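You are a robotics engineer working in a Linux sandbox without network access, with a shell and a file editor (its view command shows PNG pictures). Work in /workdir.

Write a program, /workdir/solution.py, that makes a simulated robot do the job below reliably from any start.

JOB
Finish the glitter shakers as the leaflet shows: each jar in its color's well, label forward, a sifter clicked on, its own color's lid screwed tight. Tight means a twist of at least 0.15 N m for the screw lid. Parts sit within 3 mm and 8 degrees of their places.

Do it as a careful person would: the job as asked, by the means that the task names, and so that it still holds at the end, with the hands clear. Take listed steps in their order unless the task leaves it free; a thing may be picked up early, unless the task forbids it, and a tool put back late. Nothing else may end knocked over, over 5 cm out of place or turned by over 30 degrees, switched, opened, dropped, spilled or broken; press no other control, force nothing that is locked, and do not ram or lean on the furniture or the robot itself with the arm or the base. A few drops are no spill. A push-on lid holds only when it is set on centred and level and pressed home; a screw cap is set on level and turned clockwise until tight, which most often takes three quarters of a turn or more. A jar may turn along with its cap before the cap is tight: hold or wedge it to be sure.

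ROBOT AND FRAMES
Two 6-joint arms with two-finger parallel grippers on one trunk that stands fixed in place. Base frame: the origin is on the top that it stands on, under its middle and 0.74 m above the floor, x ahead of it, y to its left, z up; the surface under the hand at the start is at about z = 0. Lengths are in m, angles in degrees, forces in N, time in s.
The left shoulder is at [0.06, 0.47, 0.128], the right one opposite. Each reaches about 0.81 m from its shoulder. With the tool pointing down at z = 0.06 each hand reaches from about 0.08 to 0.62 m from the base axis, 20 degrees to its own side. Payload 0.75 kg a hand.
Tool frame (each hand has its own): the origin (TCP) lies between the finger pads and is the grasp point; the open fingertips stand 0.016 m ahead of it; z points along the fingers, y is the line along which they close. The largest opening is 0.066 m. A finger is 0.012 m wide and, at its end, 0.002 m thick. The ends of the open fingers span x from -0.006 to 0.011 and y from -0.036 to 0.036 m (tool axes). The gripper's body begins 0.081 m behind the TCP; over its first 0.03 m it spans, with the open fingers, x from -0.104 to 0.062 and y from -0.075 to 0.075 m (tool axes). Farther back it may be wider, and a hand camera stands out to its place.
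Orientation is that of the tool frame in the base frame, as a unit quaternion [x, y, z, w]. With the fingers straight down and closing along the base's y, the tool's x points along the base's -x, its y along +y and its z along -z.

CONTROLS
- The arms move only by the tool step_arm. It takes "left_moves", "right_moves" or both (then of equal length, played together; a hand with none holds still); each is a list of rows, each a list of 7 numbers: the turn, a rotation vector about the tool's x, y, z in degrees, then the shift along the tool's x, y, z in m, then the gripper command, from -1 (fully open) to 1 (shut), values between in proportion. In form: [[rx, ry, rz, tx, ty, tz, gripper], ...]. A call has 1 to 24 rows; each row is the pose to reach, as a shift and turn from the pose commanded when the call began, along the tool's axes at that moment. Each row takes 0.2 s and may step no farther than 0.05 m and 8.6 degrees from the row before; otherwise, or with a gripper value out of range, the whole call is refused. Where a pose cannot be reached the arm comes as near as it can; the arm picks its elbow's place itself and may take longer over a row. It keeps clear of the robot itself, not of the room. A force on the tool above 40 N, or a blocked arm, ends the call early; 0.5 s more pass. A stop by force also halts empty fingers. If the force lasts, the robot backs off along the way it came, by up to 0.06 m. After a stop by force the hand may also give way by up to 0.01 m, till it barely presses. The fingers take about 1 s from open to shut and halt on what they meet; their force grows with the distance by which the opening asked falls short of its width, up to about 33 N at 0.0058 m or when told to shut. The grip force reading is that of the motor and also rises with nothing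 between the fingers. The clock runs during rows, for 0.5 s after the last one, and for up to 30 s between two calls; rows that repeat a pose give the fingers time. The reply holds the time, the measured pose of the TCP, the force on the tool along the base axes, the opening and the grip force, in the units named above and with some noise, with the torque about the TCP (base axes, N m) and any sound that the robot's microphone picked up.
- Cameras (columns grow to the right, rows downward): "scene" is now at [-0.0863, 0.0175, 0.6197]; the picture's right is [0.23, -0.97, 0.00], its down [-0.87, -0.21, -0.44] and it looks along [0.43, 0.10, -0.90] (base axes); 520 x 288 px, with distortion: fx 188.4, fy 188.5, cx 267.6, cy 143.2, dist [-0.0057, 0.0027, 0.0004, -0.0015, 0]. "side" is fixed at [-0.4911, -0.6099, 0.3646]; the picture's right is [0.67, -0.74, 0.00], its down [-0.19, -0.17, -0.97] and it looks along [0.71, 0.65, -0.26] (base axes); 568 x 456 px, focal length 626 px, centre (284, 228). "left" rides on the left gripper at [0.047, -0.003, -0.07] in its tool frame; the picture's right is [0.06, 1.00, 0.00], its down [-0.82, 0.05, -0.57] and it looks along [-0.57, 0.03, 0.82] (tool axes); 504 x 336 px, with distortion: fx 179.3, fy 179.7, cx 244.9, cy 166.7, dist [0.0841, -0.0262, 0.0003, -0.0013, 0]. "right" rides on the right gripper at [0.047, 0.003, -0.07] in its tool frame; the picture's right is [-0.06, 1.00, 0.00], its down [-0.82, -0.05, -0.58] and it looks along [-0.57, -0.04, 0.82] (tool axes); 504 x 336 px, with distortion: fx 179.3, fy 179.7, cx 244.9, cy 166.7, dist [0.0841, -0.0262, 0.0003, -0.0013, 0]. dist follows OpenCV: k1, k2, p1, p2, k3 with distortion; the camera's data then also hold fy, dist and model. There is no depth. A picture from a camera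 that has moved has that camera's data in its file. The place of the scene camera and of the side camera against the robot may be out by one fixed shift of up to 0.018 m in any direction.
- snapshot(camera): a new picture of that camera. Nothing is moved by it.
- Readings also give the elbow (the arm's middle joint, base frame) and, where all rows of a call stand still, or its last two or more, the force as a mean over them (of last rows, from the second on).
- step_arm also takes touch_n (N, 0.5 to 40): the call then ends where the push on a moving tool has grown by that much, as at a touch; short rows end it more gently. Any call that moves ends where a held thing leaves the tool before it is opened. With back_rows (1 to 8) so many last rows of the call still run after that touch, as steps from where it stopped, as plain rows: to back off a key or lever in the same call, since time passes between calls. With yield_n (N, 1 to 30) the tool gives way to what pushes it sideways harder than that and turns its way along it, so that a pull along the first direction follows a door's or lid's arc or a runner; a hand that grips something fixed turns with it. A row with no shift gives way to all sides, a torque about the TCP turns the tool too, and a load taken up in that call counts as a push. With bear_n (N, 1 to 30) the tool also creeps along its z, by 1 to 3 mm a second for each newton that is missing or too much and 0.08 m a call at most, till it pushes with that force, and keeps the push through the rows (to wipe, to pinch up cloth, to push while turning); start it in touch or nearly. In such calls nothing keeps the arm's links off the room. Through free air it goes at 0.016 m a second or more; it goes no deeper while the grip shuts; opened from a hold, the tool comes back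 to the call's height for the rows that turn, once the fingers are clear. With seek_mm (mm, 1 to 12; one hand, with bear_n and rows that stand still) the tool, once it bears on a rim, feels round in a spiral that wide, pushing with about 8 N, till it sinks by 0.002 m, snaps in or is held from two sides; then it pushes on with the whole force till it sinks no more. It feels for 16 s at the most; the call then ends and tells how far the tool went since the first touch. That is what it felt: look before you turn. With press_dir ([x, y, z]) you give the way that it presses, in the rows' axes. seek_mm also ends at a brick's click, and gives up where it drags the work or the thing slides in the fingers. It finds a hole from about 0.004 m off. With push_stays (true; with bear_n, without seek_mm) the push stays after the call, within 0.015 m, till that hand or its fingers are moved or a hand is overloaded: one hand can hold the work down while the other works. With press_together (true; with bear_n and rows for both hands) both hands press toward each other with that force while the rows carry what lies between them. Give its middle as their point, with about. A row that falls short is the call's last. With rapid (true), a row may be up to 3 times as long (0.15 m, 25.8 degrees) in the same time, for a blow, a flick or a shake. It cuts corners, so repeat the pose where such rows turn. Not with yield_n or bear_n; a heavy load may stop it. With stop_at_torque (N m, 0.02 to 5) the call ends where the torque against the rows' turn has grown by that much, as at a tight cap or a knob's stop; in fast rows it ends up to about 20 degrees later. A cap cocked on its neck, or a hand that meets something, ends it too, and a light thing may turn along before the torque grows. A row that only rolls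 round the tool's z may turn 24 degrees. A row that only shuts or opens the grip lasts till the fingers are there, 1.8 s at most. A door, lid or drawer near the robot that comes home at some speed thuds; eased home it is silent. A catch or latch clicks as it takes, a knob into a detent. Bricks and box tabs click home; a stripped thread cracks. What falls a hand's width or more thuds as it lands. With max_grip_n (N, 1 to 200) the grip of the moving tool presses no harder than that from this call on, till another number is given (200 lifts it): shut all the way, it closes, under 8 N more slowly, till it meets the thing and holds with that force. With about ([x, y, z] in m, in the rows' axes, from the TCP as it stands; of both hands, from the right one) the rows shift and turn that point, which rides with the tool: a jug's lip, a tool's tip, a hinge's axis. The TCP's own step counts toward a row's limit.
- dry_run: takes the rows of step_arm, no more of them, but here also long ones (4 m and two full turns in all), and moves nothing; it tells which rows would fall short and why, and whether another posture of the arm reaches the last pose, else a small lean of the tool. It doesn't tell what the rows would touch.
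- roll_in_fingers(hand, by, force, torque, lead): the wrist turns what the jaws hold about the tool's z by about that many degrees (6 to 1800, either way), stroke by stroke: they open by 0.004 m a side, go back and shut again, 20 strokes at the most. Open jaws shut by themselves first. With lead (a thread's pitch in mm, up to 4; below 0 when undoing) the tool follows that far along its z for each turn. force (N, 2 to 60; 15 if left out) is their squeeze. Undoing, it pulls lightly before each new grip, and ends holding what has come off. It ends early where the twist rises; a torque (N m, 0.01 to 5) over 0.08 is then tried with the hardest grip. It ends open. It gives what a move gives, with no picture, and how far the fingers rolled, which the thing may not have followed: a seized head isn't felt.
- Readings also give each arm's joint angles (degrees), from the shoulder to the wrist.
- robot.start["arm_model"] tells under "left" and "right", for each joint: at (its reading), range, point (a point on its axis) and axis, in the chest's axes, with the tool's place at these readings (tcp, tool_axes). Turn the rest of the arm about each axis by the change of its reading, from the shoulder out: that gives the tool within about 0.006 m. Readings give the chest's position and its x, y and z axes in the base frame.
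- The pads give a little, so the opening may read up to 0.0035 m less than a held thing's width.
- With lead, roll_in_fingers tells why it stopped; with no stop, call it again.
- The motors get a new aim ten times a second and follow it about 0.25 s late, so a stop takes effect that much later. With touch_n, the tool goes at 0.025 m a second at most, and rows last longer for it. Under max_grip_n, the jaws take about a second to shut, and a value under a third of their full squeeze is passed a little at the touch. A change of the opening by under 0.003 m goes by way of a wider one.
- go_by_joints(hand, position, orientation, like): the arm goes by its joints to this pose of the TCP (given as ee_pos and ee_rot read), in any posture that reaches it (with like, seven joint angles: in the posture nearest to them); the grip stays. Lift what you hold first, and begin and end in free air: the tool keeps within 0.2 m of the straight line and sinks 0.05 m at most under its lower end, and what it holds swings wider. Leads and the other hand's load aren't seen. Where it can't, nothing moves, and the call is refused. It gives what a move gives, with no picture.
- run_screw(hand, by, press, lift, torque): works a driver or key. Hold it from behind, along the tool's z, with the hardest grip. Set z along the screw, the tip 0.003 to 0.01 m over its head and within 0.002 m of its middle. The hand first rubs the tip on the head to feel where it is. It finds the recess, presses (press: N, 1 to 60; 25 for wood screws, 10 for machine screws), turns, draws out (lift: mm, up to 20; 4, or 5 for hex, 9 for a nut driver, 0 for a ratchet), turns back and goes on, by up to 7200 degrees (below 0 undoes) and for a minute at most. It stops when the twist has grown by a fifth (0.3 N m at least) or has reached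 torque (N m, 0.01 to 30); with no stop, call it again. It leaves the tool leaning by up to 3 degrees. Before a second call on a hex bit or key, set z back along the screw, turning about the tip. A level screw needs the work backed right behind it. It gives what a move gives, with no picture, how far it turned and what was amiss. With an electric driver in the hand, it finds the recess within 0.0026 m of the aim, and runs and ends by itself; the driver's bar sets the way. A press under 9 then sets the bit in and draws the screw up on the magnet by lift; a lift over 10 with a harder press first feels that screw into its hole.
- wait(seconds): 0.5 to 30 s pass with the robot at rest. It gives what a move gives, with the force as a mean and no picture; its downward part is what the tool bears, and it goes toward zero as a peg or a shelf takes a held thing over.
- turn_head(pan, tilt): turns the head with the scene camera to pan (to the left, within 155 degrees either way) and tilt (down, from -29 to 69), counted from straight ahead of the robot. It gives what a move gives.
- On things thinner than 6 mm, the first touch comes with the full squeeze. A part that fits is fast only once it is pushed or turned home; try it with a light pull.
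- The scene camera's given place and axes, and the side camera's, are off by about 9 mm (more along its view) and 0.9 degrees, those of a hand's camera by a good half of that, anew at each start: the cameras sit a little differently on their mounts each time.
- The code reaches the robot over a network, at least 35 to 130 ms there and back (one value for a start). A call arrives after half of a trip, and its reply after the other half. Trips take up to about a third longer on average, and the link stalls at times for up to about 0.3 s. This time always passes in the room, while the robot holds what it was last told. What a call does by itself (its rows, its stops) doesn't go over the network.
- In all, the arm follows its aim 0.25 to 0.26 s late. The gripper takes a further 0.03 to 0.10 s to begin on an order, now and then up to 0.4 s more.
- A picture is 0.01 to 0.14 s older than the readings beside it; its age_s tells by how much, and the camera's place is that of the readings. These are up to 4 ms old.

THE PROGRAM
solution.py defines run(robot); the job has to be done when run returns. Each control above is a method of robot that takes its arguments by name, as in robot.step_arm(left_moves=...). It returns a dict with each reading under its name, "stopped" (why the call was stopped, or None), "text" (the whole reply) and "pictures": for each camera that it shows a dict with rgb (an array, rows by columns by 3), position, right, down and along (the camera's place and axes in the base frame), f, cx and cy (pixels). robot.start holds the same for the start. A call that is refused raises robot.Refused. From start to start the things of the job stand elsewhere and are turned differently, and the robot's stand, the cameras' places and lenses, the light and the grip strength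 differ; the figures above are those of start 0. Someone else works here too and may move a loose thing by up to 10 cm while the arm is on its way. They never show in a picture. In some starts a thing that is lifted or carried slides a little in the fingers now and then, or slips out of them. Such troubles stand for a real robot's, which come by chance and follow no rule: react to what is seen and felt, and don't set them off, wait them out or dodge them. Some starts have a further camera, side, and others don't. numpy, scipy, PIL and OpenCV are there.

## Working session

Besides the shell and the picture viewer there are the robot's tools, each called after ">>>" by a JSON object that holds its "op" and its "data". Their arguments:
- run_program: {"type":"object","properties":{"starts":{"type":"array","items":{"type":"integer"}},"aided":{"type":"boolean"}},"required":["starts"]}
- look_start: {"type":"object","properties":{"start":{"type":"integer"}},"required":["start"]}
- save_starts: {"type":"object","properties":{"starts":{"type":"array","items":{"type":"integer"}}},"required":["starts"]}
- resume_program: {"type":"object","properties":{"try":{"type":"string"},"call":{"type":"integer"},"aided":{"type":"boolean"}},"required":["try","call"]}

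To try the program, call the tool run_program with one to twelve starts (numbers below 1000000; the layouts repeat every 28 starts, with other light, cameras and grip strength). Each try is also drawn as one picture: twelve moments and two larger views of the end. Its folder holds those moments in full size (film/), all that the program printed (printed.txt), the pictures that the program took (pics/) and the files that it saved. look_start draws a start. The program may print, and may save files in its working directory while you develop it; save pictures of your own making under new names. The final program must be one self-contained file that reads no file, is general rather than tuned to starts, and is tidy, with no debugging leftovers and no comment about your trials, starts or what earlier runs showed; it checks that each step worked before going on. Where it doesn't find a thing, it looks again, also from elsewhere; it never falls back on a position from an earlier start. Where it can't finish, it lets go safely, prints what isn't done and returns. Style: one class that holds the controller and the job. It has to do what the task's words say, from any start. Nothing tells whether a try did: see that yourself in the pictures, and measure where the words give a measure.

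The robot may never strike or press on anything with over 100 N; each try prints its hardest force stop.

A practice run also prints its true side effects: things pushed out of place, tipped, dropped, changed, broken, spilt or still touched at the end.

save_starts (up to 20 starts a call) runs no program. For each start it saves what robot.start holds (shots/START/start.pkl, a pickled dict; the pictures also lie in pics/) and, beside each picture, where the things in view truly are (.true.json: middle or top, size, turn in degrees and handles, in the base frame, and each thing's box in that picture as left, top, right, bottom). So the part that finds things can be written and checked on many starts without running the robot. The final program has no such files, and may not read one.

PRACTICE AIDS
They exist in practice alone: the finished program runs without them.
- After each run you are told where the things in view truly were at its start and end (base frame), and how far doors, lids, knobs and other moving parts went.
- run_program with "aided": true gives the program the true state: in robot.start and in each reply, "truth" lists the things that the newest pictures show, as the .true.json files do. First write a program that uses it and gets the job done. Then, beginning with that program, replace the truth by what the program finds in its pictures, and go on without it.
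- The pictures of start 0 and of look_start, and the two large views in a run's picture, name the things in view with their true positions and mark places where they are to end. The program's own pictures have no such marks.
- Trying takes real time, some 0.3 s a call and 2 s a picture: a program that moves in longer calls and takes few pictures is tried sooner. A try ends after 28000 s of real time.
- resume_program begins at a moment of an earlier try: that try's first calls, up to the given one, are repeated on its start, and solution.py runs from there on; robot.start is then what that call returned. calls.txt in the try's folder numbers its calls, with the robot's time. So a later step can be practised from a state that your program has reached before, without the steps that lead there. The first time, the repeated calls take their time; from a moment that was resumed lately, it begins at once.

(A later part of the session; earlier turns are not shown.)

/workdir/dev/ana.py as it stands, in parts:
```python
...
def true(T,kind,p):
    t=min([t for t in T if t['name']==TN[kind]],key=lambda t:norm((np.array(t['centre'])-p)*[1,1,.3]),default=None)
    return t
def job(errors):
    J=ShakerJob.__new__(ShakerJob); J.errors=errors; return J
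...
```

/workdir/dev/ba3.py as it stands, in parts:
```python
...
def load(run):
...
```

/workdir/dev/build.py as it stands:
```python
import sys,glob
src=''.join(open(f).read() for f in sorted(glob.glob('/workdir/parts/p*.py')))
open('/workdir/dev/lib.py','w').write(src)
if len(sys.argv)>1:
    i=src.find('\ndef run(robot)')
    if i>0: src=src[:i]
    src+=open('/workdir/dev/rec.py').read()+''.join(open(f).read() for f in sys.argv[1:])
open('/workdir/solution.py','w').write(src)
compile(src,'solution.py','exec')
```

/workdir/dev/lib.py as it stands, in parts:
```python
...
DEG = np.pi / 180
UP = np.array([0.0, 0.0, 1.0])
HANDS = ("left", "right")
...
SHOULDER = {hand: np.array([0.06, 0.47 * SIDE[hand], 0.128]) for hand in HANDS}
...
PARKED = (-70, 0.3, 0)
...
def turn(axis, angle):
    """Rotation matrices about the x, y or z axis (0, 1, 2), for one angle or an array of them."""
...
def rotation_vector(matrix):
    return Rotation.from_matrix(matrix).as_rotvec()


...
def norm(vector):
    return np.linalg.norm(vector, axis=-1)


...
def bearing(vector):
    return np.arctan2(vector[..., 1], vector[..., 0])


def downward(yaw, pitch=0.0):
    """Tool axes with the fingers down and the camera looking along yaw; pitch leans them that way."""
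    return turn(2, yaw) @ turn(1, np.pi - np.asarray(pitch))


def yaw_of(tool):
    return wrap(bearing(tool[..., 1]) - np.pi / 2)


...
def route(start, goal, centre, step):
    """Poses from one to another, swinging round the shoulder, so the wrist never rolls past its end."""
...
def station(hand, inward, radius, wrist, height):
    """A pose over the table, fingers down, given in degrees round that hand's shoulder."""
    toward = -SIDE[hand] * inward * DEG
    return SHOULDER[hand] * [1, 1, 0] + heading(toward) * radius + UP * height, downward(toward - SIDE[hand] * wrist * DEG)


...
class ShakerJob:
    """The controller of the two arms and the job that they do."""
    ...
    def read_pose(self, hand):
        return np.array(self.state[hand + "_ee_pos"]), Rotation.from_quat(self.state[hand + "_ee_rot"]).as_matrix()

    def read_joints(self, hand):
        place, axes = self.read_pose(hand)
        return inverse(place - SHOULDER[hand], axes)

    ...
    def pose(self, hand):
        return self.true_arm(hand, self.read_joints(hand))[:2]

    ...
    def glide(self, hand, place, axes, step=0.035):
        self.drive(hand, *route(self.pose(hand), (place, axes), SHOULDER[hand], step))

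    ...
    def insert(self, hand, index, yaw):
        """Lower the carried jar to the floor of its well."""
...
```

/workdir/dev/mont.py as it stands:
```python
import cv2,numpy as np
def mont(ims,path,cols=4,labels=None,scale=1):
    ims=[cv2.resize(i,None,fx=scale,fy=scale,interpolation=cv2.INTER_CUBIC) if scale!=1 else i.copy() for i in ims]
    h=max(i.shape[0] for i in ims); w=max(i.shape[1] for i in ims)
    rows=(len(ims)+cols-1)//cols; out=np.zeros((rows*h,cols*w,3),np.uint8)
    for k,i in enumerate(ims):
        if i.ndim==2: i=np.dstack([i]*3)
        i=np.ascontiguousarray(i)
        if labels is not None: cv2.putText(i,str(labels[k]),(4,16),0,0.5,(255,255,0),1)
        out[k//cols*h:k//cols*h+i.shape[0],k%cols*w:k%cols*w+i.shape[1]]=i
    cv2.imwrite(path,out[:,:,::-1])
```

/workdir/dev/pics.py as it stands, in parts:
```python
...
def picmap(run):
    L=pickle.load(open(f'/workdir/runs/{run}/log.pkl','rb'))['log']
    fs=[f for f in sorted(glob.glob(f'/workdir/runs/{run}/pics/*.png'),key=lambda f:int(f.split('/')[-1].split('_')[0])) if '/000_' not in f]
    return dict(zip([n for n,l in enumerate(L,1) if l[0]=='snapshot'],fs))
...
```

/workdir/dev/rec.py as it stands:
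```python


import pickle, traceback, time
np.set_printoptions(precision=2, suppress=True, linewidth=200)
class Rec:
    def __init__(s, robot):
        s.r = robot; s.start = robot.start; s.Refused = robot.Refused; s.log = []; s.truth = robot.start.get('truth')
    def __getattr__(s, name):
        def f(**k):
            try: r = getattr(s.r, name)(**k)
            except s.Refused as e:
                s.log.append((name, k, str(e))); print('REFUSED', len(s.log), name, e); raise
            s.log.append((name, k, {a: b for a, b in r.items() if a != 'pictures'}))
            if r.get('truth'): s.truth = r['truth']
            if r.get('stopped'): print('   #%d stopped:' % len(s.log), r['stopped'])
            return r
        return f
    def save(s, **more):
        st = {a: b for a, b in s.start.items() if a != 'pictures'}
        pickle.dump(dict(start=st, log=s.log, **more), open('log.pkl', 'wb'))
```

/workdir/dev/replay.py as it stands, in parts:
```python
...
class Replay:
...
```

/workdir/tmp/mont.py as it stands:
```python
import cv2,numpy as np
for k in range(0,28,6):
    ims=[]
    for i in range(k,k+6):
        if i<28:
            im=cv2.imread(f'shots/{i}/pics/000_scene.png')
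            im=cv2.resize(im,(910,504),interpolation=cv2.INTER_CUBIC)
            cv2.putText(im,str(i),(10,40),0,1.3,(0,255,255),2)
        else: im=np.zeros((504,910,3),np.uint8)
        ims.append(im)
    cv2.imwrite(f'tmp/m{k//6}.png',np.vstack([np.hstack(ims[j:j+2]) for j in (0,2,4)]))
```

```bash
cd /workdir && grep -h -B2 "TROUBLE.*lid didn't" runs/011_start*/out.txt | grep -v "^--" | grep -v TROUBLE | cut -c1-130; echo; grep -h -A1 "TRUE lid" runs/011_start*/out.txt | grep lower | awk '{print $0}' | cut -c1-100 | head -50
```

```text
#475 669s   lower [ -5. -11. -17.] off [-1.37  0.83 -8.42] Fz 16.6 
Trying again, as the green lid didn't go onto its jar.
#512 715s   lower [ -5. -11. -17.] off [-0.27  0.18 -0.77] Fz 7.7 
Trying again, as the green lid didn't go onto its jar.
#547 764s   lower [ -5. -11. -17.] off [-0.96 -0.4   0.82] Fz 3.1 
Trying again, as the white lid didn't go onto its jar.
#587 812s   lower [ -5. -11. -17.] off [-1.59  0.44  0.54] Fz 12.2 
Trying again, as the white lid didn't go onto its jar.
#571 709s   lower [ -5. -11. -17.] off [ 0.48 -0.11  0.11] Fz 3.6 
Trying again, as the green lid didn't go onto its jar.
#610 753s   lower [ -5. -11. -17.] off [ 0.04 -0.62 -0.01] Fz 3.5 
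Trying again, as the green lid didn't go onto its jar.
#422 615s   lower [ -5. -11. -17.] off [-0.28 -0.32 -0.63] Fz 0.1 
Trying again, as the green lid didn't go onto its jar.
#607 904s   lower [ -5. -11. -17.] off [-0.35  0.55 -0.7 ] Fz 1.5 
Trying again, as the purple lid didn't go onto its jar.
#540 828s   lower [ -5. -11. -17.] off [-1.57  1.43 -0.41] Fz 10.4 
Trying again, as the purple lid didn't go onto its jar.
#427 597s   lower [ -5. -11. -17.] off [-1.87  0.02 -0.17] Fz 9.0 
Trying again, as the white lid didn't go onto its jar.
#710 1040s   lower [ -5. -11. -17.] off [-1.14  0.78 -0.38] Fz 11.2 
Trying again, as the purple lid didn't go onto its jar.
#744 1080s   lower [ -5. -11. -17.] off [-0.93  0.74 -0.57] Fz 12.2 
Trying again, as the purple lid didn't go onto its jar.

#346 510s   lower [ -5. -11. -17.] off [ -1.52  -0.63 -12.79] Fz 12.3 
#400 610s   lower [ -5. -11. -17.] off [ -0.31   0.73 -13.84] Fz 12.6 
#474 736s   lower [ -5. -11. -17.] off [ -0.73   0.07 -13.49] Fz 14.4 
#554 874s   lower [ -5. -11. -17.] off [ -1.01  -0.74 -13.32] Fz 8.3 
#357 491s   lower [ -5. -11. -17.] off [ -0.54  -0.83 -13.99] Fz 7.9 
#431 617s   lower [ -5. -11. -17.] off [ -0.99  -0.24 -13.31] Fz 10.7 
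#511 750s   lower [ -5. -11. -17.] off [ -0.49   0.35 -13.66] Fz 10.8 
#592 883s   lower [ -5. -11. -17.] off [ -1.16  -0.59 -14.41] Fz 11.4 
#302 393s   lower [ -5. -11. -17.] off [  0.16  -1.36 -12.88] Fz 12.1 
#353 473s   lower [ -5. -11. -17.] off [  0.07  -1.04 -13.12] Fz 14.1 
#408 569s   lower [ -5. -11. -17.] off [ -1.16   0.67 -13.9 ] Fz 9.5 
#483 688s   lower [ -5. -11. -17.] off [ -0.36  -1.27 -13.26] Fz 13.5 
#422 584s   lower [ -5. -11. -17.] off [ -0.53   0.72 -12.93] Fz 13.2 
#475 669s   lower [ -5. -11. -17.] off [-1.37  0.83 -8.42] Fz 16.6 
#512 715s   lower [ -5. -11. -17.] off [-0.27  0.18 -0.77] Fz 7.7 
#547 764s   lower [ -5. -11. -17.] off [-0.96 -0.4   0.82] Fz 3.1 
#587 812s   lower [ -5. -11. -17.] off [-1.59  0.44  0.54] Fz 12.2 
#644 897s   lower [ -5. -11. -17.] off [ -0.95  -0.27 -11.12] Fz 13.5 
#696 988s   lower [ -5. -11. -17.] off [ -1.15   0.37 -13.16] Fz 12.9 
#750 1070s   lower [ -5. -11. -17.] off [ -0.09   0.54 -13.23] Fz 13.7 
#571 709s   lower [ -5. -11. -17.] off [ 0.48 -0.11  0.11] Fz 3.6 
#610 753s   lower [ -5. -11. -17.] off [ 0.04 -0.62 -0.01] Fz 3.5 
#371 534s   lower [ -5. -11. -17.] off [ -1.02  -0.38 -13.48] Fz 11.2 
#422 615s   lower [ -5. -11. -17.] off [-0.28 -0.32 -0.63] Fz 0.1 
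#461 663s   lower [ -5. -11. -17.] off [ -0.31   0.78 -13.41] Fz 13.1 
#529 787s   lower [ -5. -11. -17.] off [ -0.85   0.93 -13.52] Fz 10.1 
#607 904s   lower [ -5. -11. -17.] off [-0.35  0.55 -0.7 ] Fz 1.5 
#667 968s   lower [ -5. -11. -17.] off [  0.32   0.14 -14.21] Fz 12.5 
#342 480s   lower [ -5. -11. -17.] off [ -1.67  -0.03 -12.35] Fz 8.2 
#398 575s   lower [ -5. -11. -17.] off [ -1.55  -1.41 -12.44] Fz 10.5 
#471 700s   lower [ -5. -11. -17.] off [ -0.82   0.05 -13.63] Fz 4.5 
#540 828s   lower [ -5. -11. -17.] off [-1.57  1.43 -0.41] Fz 10.4 
#604 900s   lower [ -5. -11. -17.] off [ -1.45   0.23 -14.48] Fz 11.3 
#427 597s   lower [ -5. -11. -17.] off [-1.87  0.02 -0.17] Fz 9.0 
#467 642s   lower [ -5. -11. -17.] off [  0.22   0.74 -12.79] Fz 14.9 
#541 766s   lower [ -5. -11. -17.] off [  0.17   0.81 -13.28] Fz 8.8 
#618 890s   lower [ -5. -11. -17.] off [  0.03   0.54 -13.42] Fz 16.3 
#710 1040s   lower [ -5. -11. -17.] off [-1.14  0.78 -0.38] Fz 11.2 
#744 1080s   lower [ -5. -11. -17.] off [-0.93  0.74 -0.57] Fz 12.2 
#785 1127s   lower [ -5. -11. -17.] off [ -0.95   0.43 -13.  ] Fz 15.4 
#453 590s   lower [ -5. -11. -17.] off [ -0.54   0.45 -14.65] Fz 7.8 
#541 711s   lower [ -5. -11. -17.] off [ -0.68   0.24 -14.46] Fz 9.1 
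#614 828s   lower [ -5. -11. -17.] off [  0.09  -0.41 -14.46] Fz 10.8 
#691 950s   lower [ -5. -11. -17.] off [  0.5   -0.22 -14.36] Fz 1.8 
```

```bash
cd /workdir && export OMP_NUM_THREADS=1 && grep -B9 -A60 "^#206.*TROUBLE" runs/011_start104/out.txt | cut -c1-230 | grep -v "locate\|Trying"; python3 dev/pics.py 011_start110 115 123 126 128 130 136; cat dev/pics.py
```

```text
#199 267s   lower [12.25  1.  ] off [ 0.29 -0.2   0.91] Fz 0.1 
#202 270s   shut True 34.6 gf 33
#203 271s DELIVER 0
#203 271s STAND sif [195.   0.   0.]
#205 273s   load UNSEEN [0. 0. 0.]
#206 274s   lower [10. -2.] off [-2.94  2.26 17.43] Fz 10.2 
#206 274s TROUBLE something is in the way of the sifter
#216 291s   forget lidgr
#216 291s   forget sif
#216 291s   forget lidpu
#216 291s   forget lidpi
#216 291s   stock 4 lidwh(556,-236) sif(466,28)
#216 291s DELIVER 0
#216 291s STAND sif [195.   0.   0.]
#218 297s   load  [0.18 0.   0.1 ]
#219 298s   lower [10. -2.] off [-2.85  1.92 15.91] Fz 11.7 
#219 298s TROUBLE something is in the way of the sifter
#229 315s   stock 4 lidwh(556,-236) sif(466,28)
#229 315s DELIVER 0
#229 315s STAND sif [195.   0.   0.]
#231 321s   load  [ 0.17 -0.35  5.96]
#232 322s   lower [10. -2.] off [-4.62 -1.34 14.48] Fz 3.3 
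#232 322s TROUBLE something is in the way of the sifter
#242 339s   stock 4 lidwh(556,-236) sif(466,28)
#242 339s DELIVER 0
#242 339s STAND sif [195.   0.   0.]
#244 344s   load UNSEEN [0. 0. 0.]
#246 346s   lower [10. -2.] off [-3.37  0.52  5.57] Fz 14.3 
#246 346s TROUBLE something is in the way of the sifter
   #248 stopped: stopped in row 4 (right hand): the held thing left the tool; the commanded pose is now the measured one
#248 349s TROUBLE the sifter slipped out of the fingers
#249 351s   forget sif
#264 383s   stock 4 lidwh(556,-236) sif(467,28)
#264 383s TAKE sif left for 0 gap 54 h 2.5 pitch 10 [466.79  27.75  -0.22]
#272 394s   lower [12.25  1.  ] off [-0.14  0.9  -1.08] Fz 0.9 
#276 398s   shut True 34.6 gf 33
#277 399s DELIVER 0
#277 399s STAND sif [420. 150.   0.]
#279 401s   load  [0.02 0.73 1.14]
#281 403s   lower [10. -2.] off [-0.27 -0.43 -0.65] Fz 5.9 
#284 406s TAKE sif left for 3 gap 54 h 2.5 pitch 0 [420. 150.   0.]
#290 410s   lower [12.25  1.  ] off [-0.78  0.29  1.83] Fz 0.8 
#297 416s   shut True 34.6 gf 33
#298 417s DELIVER 3
#300 420s   load  [-0.65  0.67  1.15]
#302 422s   TRUE sifter left off [ 2. -1.] gap 6 tilt 1 yaw  load [-0.65  0.67  1.15]
#303 423s   lower [-3.] off [-0.63  0.26 -2.59] Fz 1.8 
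#304 424s   lower [-6.] off [-0.54 -0.02 -5.69] Fz 2.3 
#305 425s   lower [-9.] off [-1.14  0.31 -7.9 ] Fz 6.5 snap
import sys,pickle,glob
sys.path.insert(0,'/workdir/dev')
from mont import *
from PIL import Image
def picmap(run):
    L=pickle.load(open(f'/workdir/runs/{run}/log.pkl','rb'))['log']
    fs=[f for f in sorted(glob.glob(f'/workdir/runs/{run}/pics/*.png'),key=lambda f:int(f.split('/')[-1].split('_')[0])) if '/000_' not in f]
    return dict(zip([n for n,l in enumerate(L,1) if l[0]=='snapshot'],fs))
if __name__=='__main__':
    ims=[];lab=[]
    for a in sys.argv[1:]:
        if '_' in a: run=a; M=picmap(run); continue
        n=max([k for k in M if k<=int(a)] or [min(M)]); ims.append(np.array(Image.open(M[n]).convert('RGB'))); lab.append('%s #%d'%(run,n))
    mont(ims,'/workdir/tmp/a.png',3,labels=lab)
```

```bash
cd /workdir && export OMP_NUM_THREADS=1 && python3 dev/pics.py 011_start110 115 123 136 011_start104 195 205 210 212 214 218; grep -B8 "^#199 267" runs/011_start104/out.txt | cut -c1-200
```

```text
#184 245s   lower [-6.] off [-1.13 -0.16 -2.54] Fz 7.6 
#185 245s   lower [-9.] off [-0.89  0.14 -8.64] Fz 2.6 
#186 246s   lower [-12.] off [-1.52  0.62 -9.67] Fz 7.9 snap
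#187 247s   lower [-15.] off [-1.88  0.44 -9.78] Fz 16.5 
#190 250s TAKE sif right for 0 gap 54 h 2.5 pitch 0 [ 219.64 -191.36    4.27]
#196 264s   locate sif True 0.98 [-0.09  0.5  -0.09] z 4.2
#196 264s   locate tra False None [0. 0. 0.] z -0.1
#196 264s   locate lidgr True 0.99 [0.1  0.31 0.22] z 4.1
#199 267s   lower [12.25  1.  ] off [ 0.29 -0.2   0.91] Fz 0.1 
```

View /workdir/tmp/a.png

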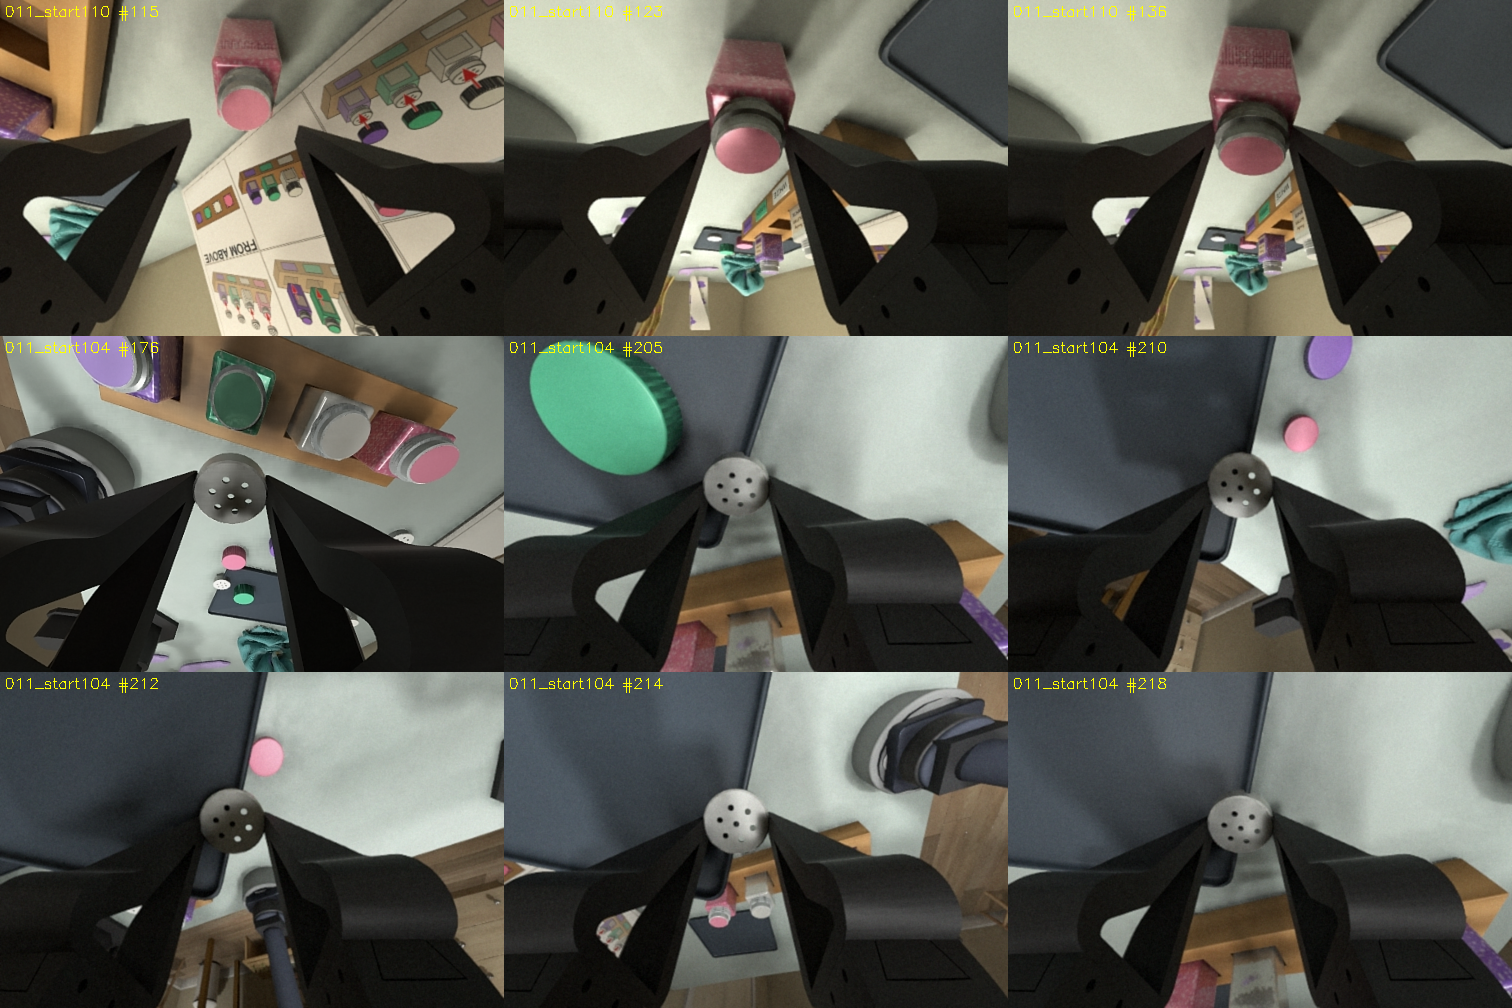

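```bash
cd /workdir && export OMP_NUM_THREADS=1 && python3 - <<'E'
import sys; sys.path.insert(0,'dev')
from pics import *
import pickle,cv2
M=picmap('011_start104'); L=pickle.load(open('runs/011_start104/log.pkl','rb'))['log']
for n in list(range(196,207))+[210,248,249,250,251]:
    r=L[n-1][2]; print(n,L[n-1][0],r.get('right_wrist_force'),r.get('right_torque'),[(t['name'][:7],t['centre'],t['tilt'],t['yaw'],t['foot_top_z']) for t in r.get('truth',[]) if t['name']=='lid tray' or t['name']=='sifter' and abs(t['centre'][0]-.2)<.06 and t['centre'][1]<.03])
a=np.array(Image.open(M[196]).convert('RGB')); b=np.array(Image.open(M[205]).convert('RGB'))
f=lambda a:cv2.resize((255*(a/255.)**.6).astype(np.uint8),None,fx=5,fy=5,interpolation=cv2.INTER_CUBIC)
Image.fromarray(np.hstack([f(a[30:200,170:320]),f(b[70:240,160:310])])).save('tmp/a.png')
E
```

```text
196 snapshot None None [('sifter', [0.222, -0.192, 0.01], 1, 0.0, [0.005, 0.015]), ('lid tra', [0.365, -0.235, 0.005], 0, -90.0, [0.0, 0.01])]
197 go_by_joints [0.5, -1.1, 1.8] [-0.09, 0.06, -0.03] [('sifter', [0.222, -0.192, 0.01], 1, 0.0, [0.005, 0.015]), ('lid tra', [0.365, -0.235, 0.005], 0, -90.0, [0.0, 0.01])]
198 go_by_joints [0.7, 0.1, 1.7] [-0.08, 0.07, -0.04] [('sifter', [0.222, -0.192, 0.01], 1, 0.0, [0.005, 0.015]), ('lid tra', [0.365, -0.235, 0.005], 0, -90.0, [0.0, 0.01])]
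199 go_by_joints [0.0, -0.3, 0.1] [-0.08, 0.04, 0.01] [('sifter', [0.222, -0.192, 0.01], 1, 0.0, [0.005, 0.015]), ('lid tra', [0.365, -0.235, 0.005], 0, -90.0, [0.0, 0.01])]
200 go_by_joints [1.1, 0.5, 1.1] [-0.04, 0.04, 0.04] [('sifter', [0.222, -0.192, 0.01], 1, 0.0, [0.005, 0.015]), ('lid tra', [0.365, -0.235, 0.005], 0, -90.0, [0.0, 0.01])]
201 go_by_joints [0.1, 0.5, -0.8] [-0.03, 0.03, -0.01] [('sifter', [0.222, -0.192, 0.01], 1, 0.0, [0.005, 0.015]), ('lid tra', [0.365, -0.235, 0.005], 0, -90.0, [0.0, 0.01])]
202 step_arm [-0.1, 0.6, 0.2] [0.04, -0.01, 0.0] [('sifter', [0.221, -0.192, 0.01], 1, 0.0, [0.005, 0.015]), ('lid tra', [0.365, -0.235, 0.005], 0, -90.0, [0.0, 0.01])]
203 step_arm [0.0, 0.0, -2.6] [0.1, 0.09, 0.0] [('sifter', [0.221, -0.193, 0.024], 3, 1.0, [0.018, 0.03]), ('lid tra', [0.364, -0.235, 0.013], 3, -90.0, [0.0, 0.026])]
204 step_arm [-0.3, 0.9, 1.3] [-0.11, 0.06, -0.03] [('sifter', [0.195, 0.001, 0.032], 1, -35.0, [0.027, 0.038]), ('lid tra', [0.288, -0.117, 0.026], 1, -125.0, [0.019, 0.033])]
205 snapshot None None [('sifter', [0.195, 0.001, 0.032], 1, -35.0, [0.027, 0.038]), ('lid tra', [0.288, -0.117, 0.026], 1, -125.0, [0.019, 0.033])]
206 go_by_joints [-2.4, 0.0, 10.2] [-0.41, -0.62, -0.21] [('sifter', [0.195, 0.002, 0.022], 4, -35.0, [0.016, 0.029]), ('lid tra', [0.288, -0.115, 0.033], 6, -125.0, [0.011, 0.056])]
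210 snapshot None None [('sifter', [0.185, -0.045, 0.174], 16, 128.0, [0.163, 0.185]), ('lid tra', [0.129, 0.09, 0.141], 17, 37.0, [0.094, 0.189])]
248 step_arm [-0.1, 0.6, 1.1] [-0.06, 0.02, 0.03] [('sifter', [0.187, -0.047, 0.038], 6, -7.0, [0.031, 0.046]), ('lid tra', [0.324, -0.106, 0.021], 6, -97.0, [0.0, 0.042])]
249 wait [-0.5, -1.4, 0.5] [0.0, -0.03, -0.01] [('sifter', [0.187, -0.047, 0.038], 6, -7.0, [0.031, 0.045]), ('lid tra', [0.324, -0.106, 0.021], 6, -97.0, [0.0, 0.042])]
250 go_by_joints [0.5, -0.4, -0.1] [0.06, 0.02, -0.01] [('sifter', [0.187, -0.047, 0.038], 6, -7.0, [0.031, 0.045]), ('lid tra', [0.324, -0.106, 0.021], 6, -97.0, [0.0, 0.042])]
251 step_arm [-0.1, -1.3, -0.7] [0.02, 0.02, -0.02] [('sifter', [0.187, -0.047, 0.038], 6, -7.0, [0.031, 0.045]), ('lid tra', [0.324, -0.106, 0.021], 6, -97.0, [0.0, 0.042])]
```

View /workdir/tmp/a.png

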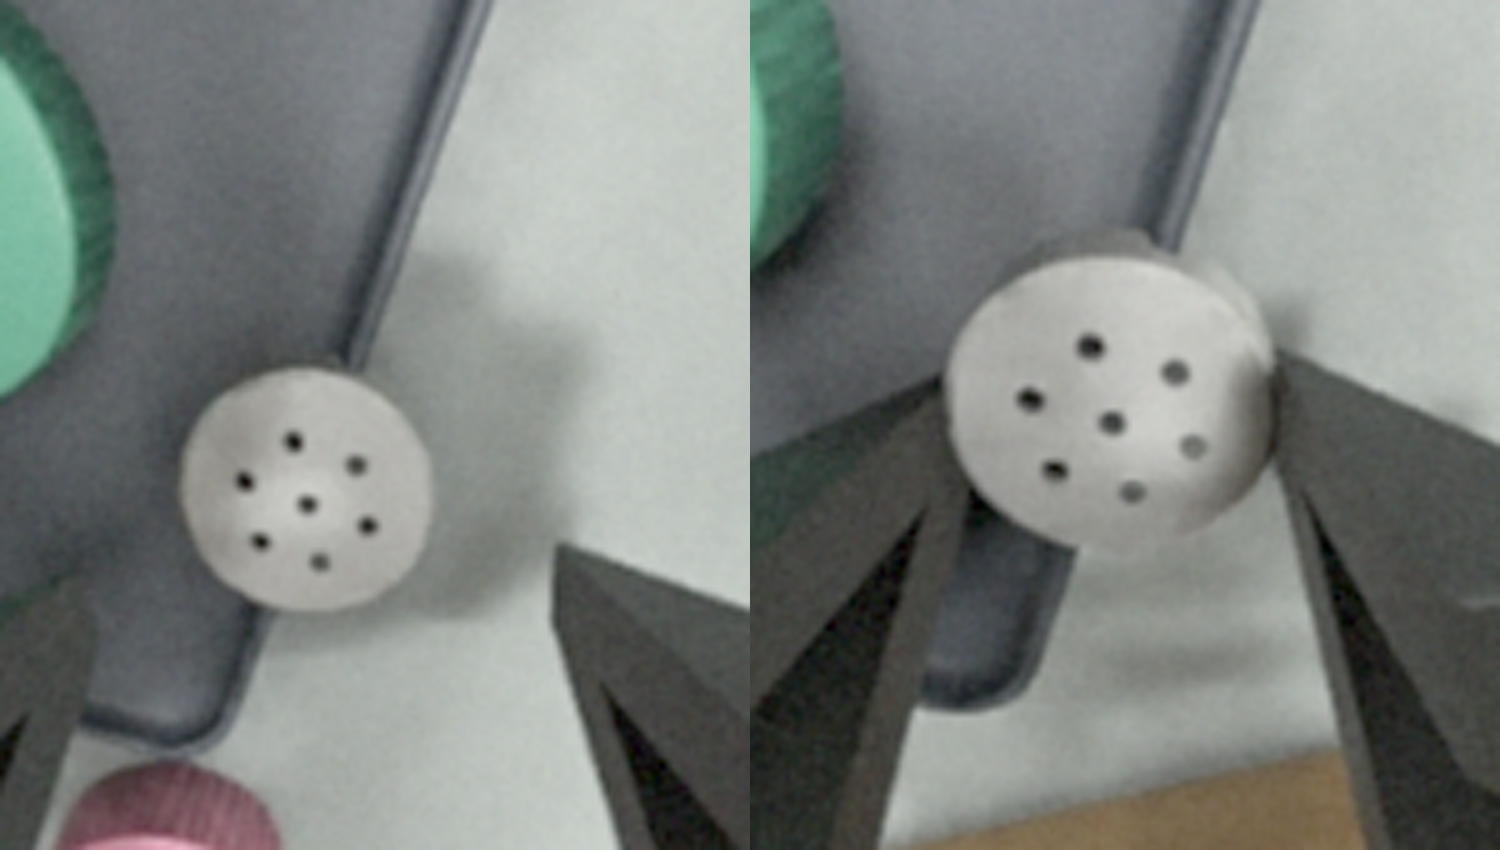

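```bash
cd /workdir && export OMP_NUM_THREADS=1
python3 - <<'E'
exec(open('/workdir/dev/ana.py').read().split("if __name__")[0])
D=pickle.load(open('/workdir/runs/011_start110/lineups.pkl','rb')); J=job(D['errors']); R=Replay('011_start110')
for n in range(118,126):
    nm,k,r=R.log[n-1]
    if 'left_ee_pos' not in r: continue
    J.state=r; p,a=J.pose('left'); t=true(r['truth'],'jar',p); print(n,nm,p*1e3,(t['centre']-p)@a*1e3,t['tilt'],t['foot_top_z'],r['left_finger_gap'],r['left_wrist_force'])
E
grep -B8 -A12 "TROUBLE the fingers met" runs/011_start{98,109}/out.txt -h | cut -c1-200; grep -B8 -A12 "TROUBLE the fingers didn" runs/011_start111/out.txt -h | cut -c1-200;  grep -B3 -A8 "TROUBLE.*isn't where" runs/011_start{93,98}/out.txt -h | cut -c1-200
```

```text
118 go_by_joints [ 468.5    8.7   59.8] [ 5.6 -3.8 14.8] 0 [0.0, 0.087] 0.058 [-0.7, -1.1, 1.1]
119 go_by_joints [ 468.3    9.0   58.9] [ 5.0 -3.8 14.0] 0 [0.0, 0.087] 0.058 [0.5, -0.9, -0.5]
120 step_arm [ 468.4    8.7   59.3] [ 6.0 -4.4 14.2] 0 [0.0, 0.087] 0.0399 [-0.6, 0.2, -0.3]
121 step_arm [ 468.0    9.4   68.0] [ 6.6 -4.8 14.7] 1 [0.008, 0.096] 0.0399 [-0.2, -0.2, -2.1]
122 step_arm [ 196.5  130.0   86.4] [12.8 -2.4 37.3] 4 [0.002, 0.092] 0.0399 [0.4, -0.3, 0.2]
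124 go_by_joints [ 198.0  126.0   82.0] [15.1 -2.5 36.0] 0 [0.0, 0.087] 0.0401 [-1.4, 0.6, 18.3]
125 wait [ 198.1  126.0   81.9] [15.2 -2.6 35.9] 0 [0.0, 0.087] 0.0399 [-0.9, 0.0, 19.5]
#488 652s   TIGHT after 548 {'name': 'screw lid', 'centre': [0.271, -0.022, 0.091], 'size': [0.043, 0.043, 0.021], 'yaw': 65.0, 'tilt': 0, 'foot_top_z': [0.081, 0.102]} {'name': 'shaker caddy', 'centr
#488 652s TAKE lidwh right for 1 gap 61 h 5.0 pitch 0 [ 204.11 -425.69   -0.19]
#491 657s   locate lidwh True 0.98 [-0.11 -0.08  0.28] z 0.1
#491 657s   locate tra True 0.95 [-0.43 -0.49  0.05] z 0.0
REFUSED 492 go_by_joints it found no way there; nothing moved
REFUSED 494 go_by_joints it found no way there; nothing moved
#495 660s   lower [14.  1.] off [ 0.01 -0.83 32.41] Fz 1.8 
Trying again, as the fingers met something on their way down to the lid.
#495 660s TROUBLE the fingers met something on their way down to the lid
#508 678s   locate cad True 0.90 [ 0.21  0.77 -0.01] z 0.0
#508 678s   locate tra True 0.99 [-0.42  0.02 -0.02] z 0.0
#508 678s   locate tra True 0.97 [0.8  3.63 0.01] z 0.0
#508 678s   stock 4 lidpi(303,-318) lidwh(204,-426) lidpu(5,-331)
#508 678s TAKE lidpu right for 3 gap 61 h 5.0 pitch 0 [   5.26 -331.29   -0.04]
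#512 688s   locate lidpu True 0.92 [ 0.97  0.72 -0.85] z -0.9
REFUSED 515 go_by_joints it found no way there; nothing moved
#516 692s   lower [14.  1.] off [0.04 0.82 3.99] Fz 1.1 
REFUSED 517 go_by_joints it found no way there; nothing moved
REFUSED 519 go_by_joints it found no way there; nothing moved
REFUSED 521 go_by_joints it found no way there; nothing moved
REFUSED 523 go_by_joints it found no way there; nothing moved
--
#277 406s   lower [-12.] off [ 0.37  0.24 -8.45] Fz 13.4 snap
#278 407s   lower [-15.] off [ 0.43  0.23 -8.42] Fz 15.6 
#281 410s TAKE sif right for 1 gap 54 h 2.5 pitch 0 [ 124.52 -361.13   -0.26]
#284 414s   locate sif True 0.89 [0.39 0.24 0.47] z 0.2
REFUSED 285 go_by_joints it found no way there; nothing moved
REFUSED 287 go_by_joints it found no way there; nothing moved
#288 416s   lower [12.25  1.  ] off [ 0.61  0.26 28.79] Fz 0.7 
Trying again, as the fingers met something on their way down to the sifter.
#288 416s TROUBLE the fingers met something on their way down to the sifter
#301 436s   locate cad True 0.90 [ 0.82 -0.94 -0.06] z 0.0
#301 436s   locate tra True 0.96 [ 0.63 -0.52  0.18] z 0.0
#301 436s   stock 4 lidwh(475,-410) sif(125,-361) lidpu(468,-204) lidpi(84,-230) lidgr(272,-501) sif(463,-33)
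#301 436s TAKE sif right for 0 gap 54 h 2.5 pitch 10 [463.02 -33.21  -0.38]
#304 443s   locate sif True 0.98 [-1.57 -0.02 -0.19] z -0.6
#308 446s   lower [12.25  1.  ] off [-0.43  0.02  0.13] Fz 1.5 
#310 448s   shut True 34.2 gf 33
#311 449s DELIVER 0
#311 449s STAND sif [195.   0.   0.]
#313 454s   load  [ 0.5   0.93 -0.76]
#315 455s   lower [10. -2.] off [-1.63 -0.11 -0.26] Fz 8.3 
#318 459s TAKE sif right for 1 gap 54 h 2.5 pitch 0 [195.   0.   0.]
REFUSED 124 go_by_joints it found no way there; nothing moved
REFUSED 126 go_by_joints it found no way there; nothing moved
REFUSED 128 go_by_joints it found no way there; nothing moved
REFUSED 130 go_by_joints it found no way there; nothing moved
REFUSED 132 go_by_joints it found no way there; nothing moved
REFUSED 134 go_by_joints it found no way there; nothing moved
#136 195s   shut False 42.0 gf 22
Trying again, as the fingers didn't get a good hold of the jar.
#137 196s TROUBLE the fingers didn't get a good hold of the jar
#151 220s   locate cad True 0.93 [ 1.3   0.04 -0.03] z 0.0
#151 220s   locate tra True 0.99 [1.14 0.27 0.13] z 0.0
#151 220s   stock 4 jarpi(106,329) jarpu(480,-2) lidpi(348,-196) sif(330,-308) lidgr(261,-183) lidwh(459,-72) sif(127,-41) sif(107,-161) sif(81,-240) lidpu(659,-216)
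#151 220s TAKE jarpu right for 3 gap 58 h 54.0 pitch 26 [480.04  -2.5   -0.78]
#156 236s   locate jarpu True 0.78 [ 0.83 -0.88  0.9 ] z 0.1
#160 240s   lower [21.  1.] off [-0.02  0.26 -0.04] Fz 1.6 
#162 242s   shut True 40.3 gf 22
#163 243s DELIVER 3
#163 243s STAND jarpu [210. -15.   0.]
#165 248s   load  [-0.83  0.24 -2.78]
#167 250s   lower [10. -2.] off [-2.45 -0.05 -0.11] Fz 5.7 
#170 253s TAKE jarpu right for 3 gap 58 h 54.0 pitch 0 [210. -15.   0.]
#133 201s TAKE jarpi left for 0 gap 58 h 54.0 pitch 0 [225.07 439.01   5.4 ]
#137 211s   locate jarpi False 0.52 [0. 0. 0.] z 5.4
Trying again, as the jar isn't where it was.
#137 211s TROUBLE the jar isn't where it was
#151 231s   locate cad True 0.93 [ 0.54  1.31 -0.02] z 0.1
#151 231s   locate tra True 0.99 [-0.13  1.59 -0.13] z -0.0
#151 231s   locate tra True 0.97 [-0.65  0.16  0.27] z -0.0
#151 231s   forget jarpi
#151 231s   stock 4 sif(298,-120) lidgr(272,-183) lidpu(346,-193) sif(430,-208) sif(521,-253) lidwh(324,-28) sif(406,-33) lidpi(206,-347) jarpi@1(221,439)
#151 231s TAKE jarpi@1 left for 0 gap 58 h 54.0 pitch 48 [220.85 439.31  23.22]
#154 238s   locate jarpi@1 True 0.82 [-0.69 -0.55 -0.51] z 22.7
#158 241s   lower [21.  1.] off [1.16 0.21 1.4 ] Fz 1.3 
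--
#646 947s TAKE lidpu right for 3 gap 61 h 5.0 pitch 0 [ 345.84 -192.73    3.76]
#652 961s   locate lidpu False 0.23 [0. 0. 0.] z 3.8
Trying again, as the lid isn't where it was.
#652 961s TROUBLE the lid isn't where it was
#665 981s   locate cad True 0.98 [ 0.02 -0.22 -0.07] z 0.1
#665 981s   locate tra True 0.99 [ 0.01 -0.14  0.  ] z -0.0
#665 981s   locate tra True 0.95 [0.64 0.11 0.01] z 0.0
#665 981s   forget lidpu
#665 981s   stock 4 lidpu(320,-243)
#665 981s TAKE lidpu right for 3 gap 61 h 5.0 pitch 0 [ 319.91 -243.48    3.75]
#668 987s   locate lidpu True 0.99 [0.48 0.02 0.12] z 3.9
#668 987s   locate tra True 0.99 [0.18 0.03 0.05] z 0.0
--
#643 887s TAKE lidwh right for 1 gap 61 h 5.0 pitch 0 [ 204.15 -425.92    0.  ]
#648 898s   locate lidwh False 0.30 [0. 0. 0.] z 0.0
Trying again, as the lid isn't where it was.
#648 898s TROUBLE the lid isn't where it was
#662 921s   locate cad True 0.92 [-0.11 -1.19  0.  ] z 0.0
#662 921s   locate tra True 0.99 [ 2.31  0.19 -0.03] z -0.0
#662 921s   locate tra True 0.99 [-0.44  0.99 -0.01] z -0.0
#662 921s   forget lidwh
#662 921s   stock 4 lidwh(189,-518)
#662 921s TAKE lidwh right for 1 gap 61 h 5.0 pitch 0 [ 188.54 -518.4    -0.12]
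#665 926s   locate lidwh True 0.97 [0.21 0.33 0.08] z -0.0
REFUSED 667 go_by_joints it found no way there; nothing moved
```

```bash
cd /workdir && export OMP_NUM_THREADS=1 && python3 - <<'E'
exec(open('/workdir/dev/ana.py').read().split("if __name__")[0])
for run,h,rng,kind in (('011_start98','right',range(490,497),'lid'),('011_start109','right',range(283,290),'sifter'),('011_start111','left',range(118,138),'jar')):
  D=pickle.load(open(f'/workdir/runs/{run}/lineups.pkl','rb')); J=job(D['errors']); R=Replay(run)
  for n in rng:
    nm,k,r=R.log[n-1]
    if isinstance(r,str): print(n,nm,'REF',np.array(k['position'])*1e3); continue
    if 'left_ee_pos' not in r: continue
    J.state=r; p,a=J.pose(h); t=true(r['truth'],kind,p); print(n,nm,p*1e3,(t['centre']-p)@a*1e3,t['yaw'],'%.0f'%(yaw_of(a)/DEG),J.read_joints(h)/DEG,np.array(k.get(h+'_moves',[[0]*7]))[-1,3:6]*1e3,[l for l in r['text'].split('\n') if not l.startswith(('left_','right_','chest','head','time','right joints','left joints'))])
print()
for run in sorted(glob.glob('/workdir/runs/011_*')):
    R=Replay(run.split('/')[-1]); S=set()
    for n,(nm,k,r) in enumerate(R.log,1):
        if isinstance(r,str): S.add((k['hand'][0],)+tuple((np.round(np.array(k['position'])*100)).astype(int).tolist())[:2]+(int(norm((k['position']-SHOULDER[k['hand']])[:2])*100),))
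    print(run[-8:],sorted(S))
E
```

```text
490 step_arm [ 205.2 -425.5   60.5] [-6.6 -0.3 49.5] -95.0 60 [ 17.8 -31.9 153.1   2.7  55.9 -37.7] [ 123.2 -392.3   57.3] []
492 go_by_joints REF [ 208.9 -413.5   51.5]
493 step_arm [ 205.0 -425.5   53.5] [-6.6 -0.4 42.5] -95.0 60 [ 17.8 -30.9 154.1   2.6  53.8 -37.7] [ 0.3  0.9  7.6] []
494 go_by_joints REF [ 208.3 -414.0   33.1]
495 step_arm [ 204.9 -425.5   53.4] [-6.7 -0.5 42.4] -95.0 60 [ 17.9 -30.8 154.1   2.6  53.9 -37.6] [  1.9   0.2  18.3] ["right hand out of reach, approached as far as the arm can: row 1 (row 1: the arm would meet the robot's body; short by 0.018 m and 0.0 degrees)"]
496 wait [ 204.7 -425.5   53.2] [-6.8 -0.7 42.2] -95.0 60 [ 17.9 -30.8 154.1   2.6  53.8 -37.6] [ 0.0  0.0  0.0] []
283 step_arm [ 124.9 -358.4   53.6] [ 2.6 -0.7 48.6] -60.0 76 [ 58.1 -36.6 157.2   3.7  58.9 -16.7] [ 336.7   38.6   92.8] []
285 go_by_joints REF [ 120.0 -354.3   44.5]
286 step_arm [ 125.1 -358.3   47.9] [ 2.5 -0.6 43.0] -60.0 77 [ 57.9 -35.1 157.7   3.7  57.3 -17.2] [-0.1 -1.4  6.3] []
287 go_by_joints REF [ 120.8 -354.6   28.1]
288 step_arm [ 125.1 -358.4   47.7] [ 2.4 -0.6 42.8] -60.0 77 [ 57.9 -35.1 157.8   3.7  57.3 -17.2] [ 0.4 -1.7 16.4] ["right hand out of reach, approached as far as the arm can: row 1 (row 1: the arm would meet the robot's body; short by 0.017 m and 1.0 degrees)"]
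289 wait [ 124.9 -358.6   47.5] [ 2.1 -0.8 42.6] -60.0 77 [ 57.9 -35.1 157.8   3.7  57.3 -17.2] [ 0.0  0.0  0.0] []
118 step_arm [ 106.7  331.3  121.0] [ 1.3 -5.2 77.0] 46.0 47 [ -72.0  -39.5  144.6   -2.7   71.8 -115.4] [-1.5  0.3 20.9] []
120 go_by_joints [ 106.5  330.2  107.0] [ 0.4 -4.5 63.0] 46.0 54 [ -71.7  -38.3  146.8   -3.0   68.3 -122.2] [ 0.0  0.0  0.0] []
121 go_by_joints [ 106.9  329.9   80.4] [ 0.6 -4.3 36.4] 46.0 54 [ -71.6  -35.1  150.6   -3.1   61.5 -122.4] [ 0.0  0.0  0.0] []
122 go_by_joints REF [ 101.7  317.5   58.2]
123 step_arm [ 107.0  330.4   60.9] [ 1.0 -4.5 16.9] 46.0 54 [ -71.2  -32.4  153.3   -3.3   56.1 -121.9] [-1.9 -0.1 20.1] []
124 go_by_joints REF [ 101.5  317.6   57.1]
125 step_arm [ 107.1  330.6   60.5] [ 1.2 -4.5 16.5] 46.0 54 [ -71.2  -32.4  153.4   -3.3   56.0 -121.9] [-0.0  0.2  1.1] []
126 go_by_joints REF [ 101.2  317.7   55.6]
127 step_arm [ 107.0  330.7   60.5] [ 1.2 -4.7 16.4] 46.0 54 [ -71.2  -32.3  153.4   -3.3   56.1 -121.9] [ 0.0  0.3  1.5] []
128 go_by_joints REF [ 100.8  318.2   54.2]
129 step_arm [ 107.0  331.1   60.6] [ 1.5 -4.9 16.5] 46.0 54 [ -71.1  -32.4  153.4   -3.3   56.1 -121.9] [-0.2  0.7  1.4] []
130 go_by_joints REF [ 100.6  319.6   52.9]
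131 step_arm [ 107.0  331.1   60.5] [ 1.7 -4.9 16.5] 46.0 54 [ -71.3  -32.4  153.4   -3.2   56.1 -122.1] [-1.1  1.1  1.2] []
132 go_by_joints REF [ 100.5  320.3   52.4]
133 step_arm [ 106.9  331.2   60.4] [ 1.7 -5.0 16.4] 46.0 54 [ -71.3  -32.4  153.5   -3.2   56.1 -122.1] [-0.5  0.5  0.5] []
134 go_by_joints REF [ 102.1  317.5   59.0]
135 step_arm [ 107.2  331.7   60.9] [ 2.2 -5.1 16.8] 46.0 55 [ -70.8  -32.5  153.4   -3.5   56.4 -121.8] [ 1.5 -3.0 -6.5] []
136 step_arm [ 107.4  330.9   62.7] [ 2.4 -5.1 18.7] 46.0 55 [ -70.5  -32.8  153.2   -3.7   56.7 -121.6] [ 0.0  0.0  0.0] []
137 step_arm [ 107.8  330.8   62.7] [ 2.4 -4.7 18.7] 47.0 55 [ -70.1  -32.8  153.2   -4.0   56.6 -121.0] [ 0.0  0.0  0.0] []

start100 []
start102 []
start103 []
start104 []
start109 [('r', 12, -35, 13)]
start110 []
start111 [('l', 10, 32, 15)]
_start86 []
_start87 []
_start88 []
_start93 []
_start98 [('r', -1, -32, 16), ('r', 0, -32, 15), ('r', 0, -32, 16), ('r', 20, -51, 14), ('r', 21, -41, 15)]
```

```bash
cd /workdir && cat > dev/exp6.py <<'E'

def run(robot):
    """Map the robot's own collision model with dry runs."""
    import re, pickle
    J = ShakerJob(robot); out = []
    for hand in HANDS: J.glide(hand, *station(hand, *PARKED, 0.25))
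    hand = 'right'
    def probe(place, axes):
        here, frame = J.read_pose(hand)
        P, A = route((here, frame), (place * [1, 1, 0] + UP * 0.2, axes), SHOULDER[hand], 0.3)
        k = np.unique(np.linspace(len(P) // 6, len(P) - 1, 6).astype(int)); P, A = np.vstack([P[k], place]), np.vstack([A[k], axes[None]])
        rows = np.c_[rotation_vector(frame.T @ A) / DEG, (P - here) @ frame, -np.ones(len(P))]
        try: t = robot.dry_run(right_moves=rows.tolist())['text']
        except robot.Refused as e: t = 'REF ' + str(e)
        out.append((place, axes, len(P), t))
    J.glide(hand, *station(hand, 30, 0.25, 0, 0.25))
    for inward in (20, 70):
        for r in (0.11, 0.13, 0.15, 0.17, 0.19, 0.21):
            for wrist in range(-150, 151, 30):
                for pitch in ((0, 18, -18) if inward == 20 else (0,)):
                    p, a = station(hand, inward, r, wrist, 0.016); probe(p, a @ turn(1, -pitch * DEG))
    for x, y in product((-0.04, 0, 0.04, 0.08, 0.12, 0.16), (-0.16, -0.12, -0.08, -0.04, 0, 0.04)):
        if np.hypot(x, y) > 0.07:
            for wrist in (-135, -90, -45, 0, 45, 90, 135):
                p = np.array([x, y, 0.016]); probe(p, downward(bearing(p - SHOULDER[hand]) + wrist * DEG))
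    pickle.dump(out, open('dry.pkl', 'wb')); print(len(out), out[0][3], out[200][3])
E
python3 dev/build.py dev/exp6.py
```

```text
(no output)
```

>>> {"op": "run_program", "data": {"starts": [98], "aided": true}}

```text
start 98: the program ran to its end; ended at 43 s after 459 calls; force stops 0; side effects: none; picture: runs/012_start98/film.png
truly, at the start (base frame, m): shaker caddy middle [0.272, 0.014, 0.019], turned -91.0 degrees; glitter jar middle [0.502, 0.256, 0.044], turned -135.0 degrees; glitter jar middle [0.145, 0.249, 0.044], turned -97.0 degrees; glitter jar middle [0.258, 0.469, 0.044], turned -22.0 degrees; glitter jar middle [0.179, 0.097, 0.044], turned 13.0 degrees; sifter middle [0.026, -0.166, 0.005], turned -124.0 degrees; screw lid middle [0.306, -0.311, 0.015], turned 175.0 degrees; sifter middle [0.395, -0.077, 0.005], turned -9.0 degrees; screw lid middle [0.209, -0.42, 0.011], turned -95.0 degrees; sifter middle [0.143, -0.021, 0.005], turned -51.0 degrees; screw lid middle [0.416, -0.262, 0.015], turned -155.0 degrees; sifter middle [0.384, 0.109, 0.005], turned 5.0 degrees; screw lid middle [0.01, -0.327, 0.011], turned 72.0 degrees; lid tray middle [0.315, -0.285, 0.005], turned -90.0 degrees; jar tray middle [0.31, 0.285, 0.005], turned -90.0 degrees; shaker leaflet middle [0.57, 0.0, 0.133], turned -90.0 degrees
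truly, at the end (base frame, m): shaker caddy middle [0.272, 0.014, 0.019], turned -91.0 degrees; glitter jar middle [0.502, 0.256, 0.044], turned -135.0 degrees; glitter jar middle [0.145, 0.249, 0.044], turned -97.0 degrees; glitter jar middle [0.258, 0.469, 0.044], turned -22.0 degrees; glitter jar middle [0.179, 0.097, 0.044], turned 13.0 degrees; sifter middle [0.026, -0.166, 0.005], turned -124.0 degrees; screw lid middle [0.306, -0.311, 0.015], turned 175.0 degrees; sifter middle [0.395, -0.077, 0.005], turned -9.0 degrees; screw lid middle [0.209, -0.42, 0.011], turned -95.0 degrees; sifter middle [0.143, -0.021, 0.005], turned -51.0 degrees; screw lid middle [0.416, -0.262, 0.015], turned -155.0 degrees; sifter middle [0.384, 0.109, 0.005], turned 5.0 degrees; screw lid middle [0.01, -0.327, 0.011], turned 72.0 degrees; lid tray middle [0.315, -0.285, 0.005], turned -90.0 degrees; teal t-shirt middle [0.393, -0.52, 0.032], its own corners (two of the hem, then the upper outer ends) [[0.314, -0.525, 0.001], [0.386, -0.516, 0.001], [0.443, -0.619, 0.001], [0.338, -0.444, 0.001]], the middle of its top edge [0.477, -0.543, 0.005], 20% lying open
453 right hand would fall short: row 7 (row 7: the arm would meet the robot's body; short by 0.083 m and 0.0 degrees; no clear posture reaches the last pose from here) right hand would fall short: row 7 (row 7: the arm would meet the robot's body; short by 0.092 m and 0.0 degrees; no clear posture reaches the last pose from here)
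```

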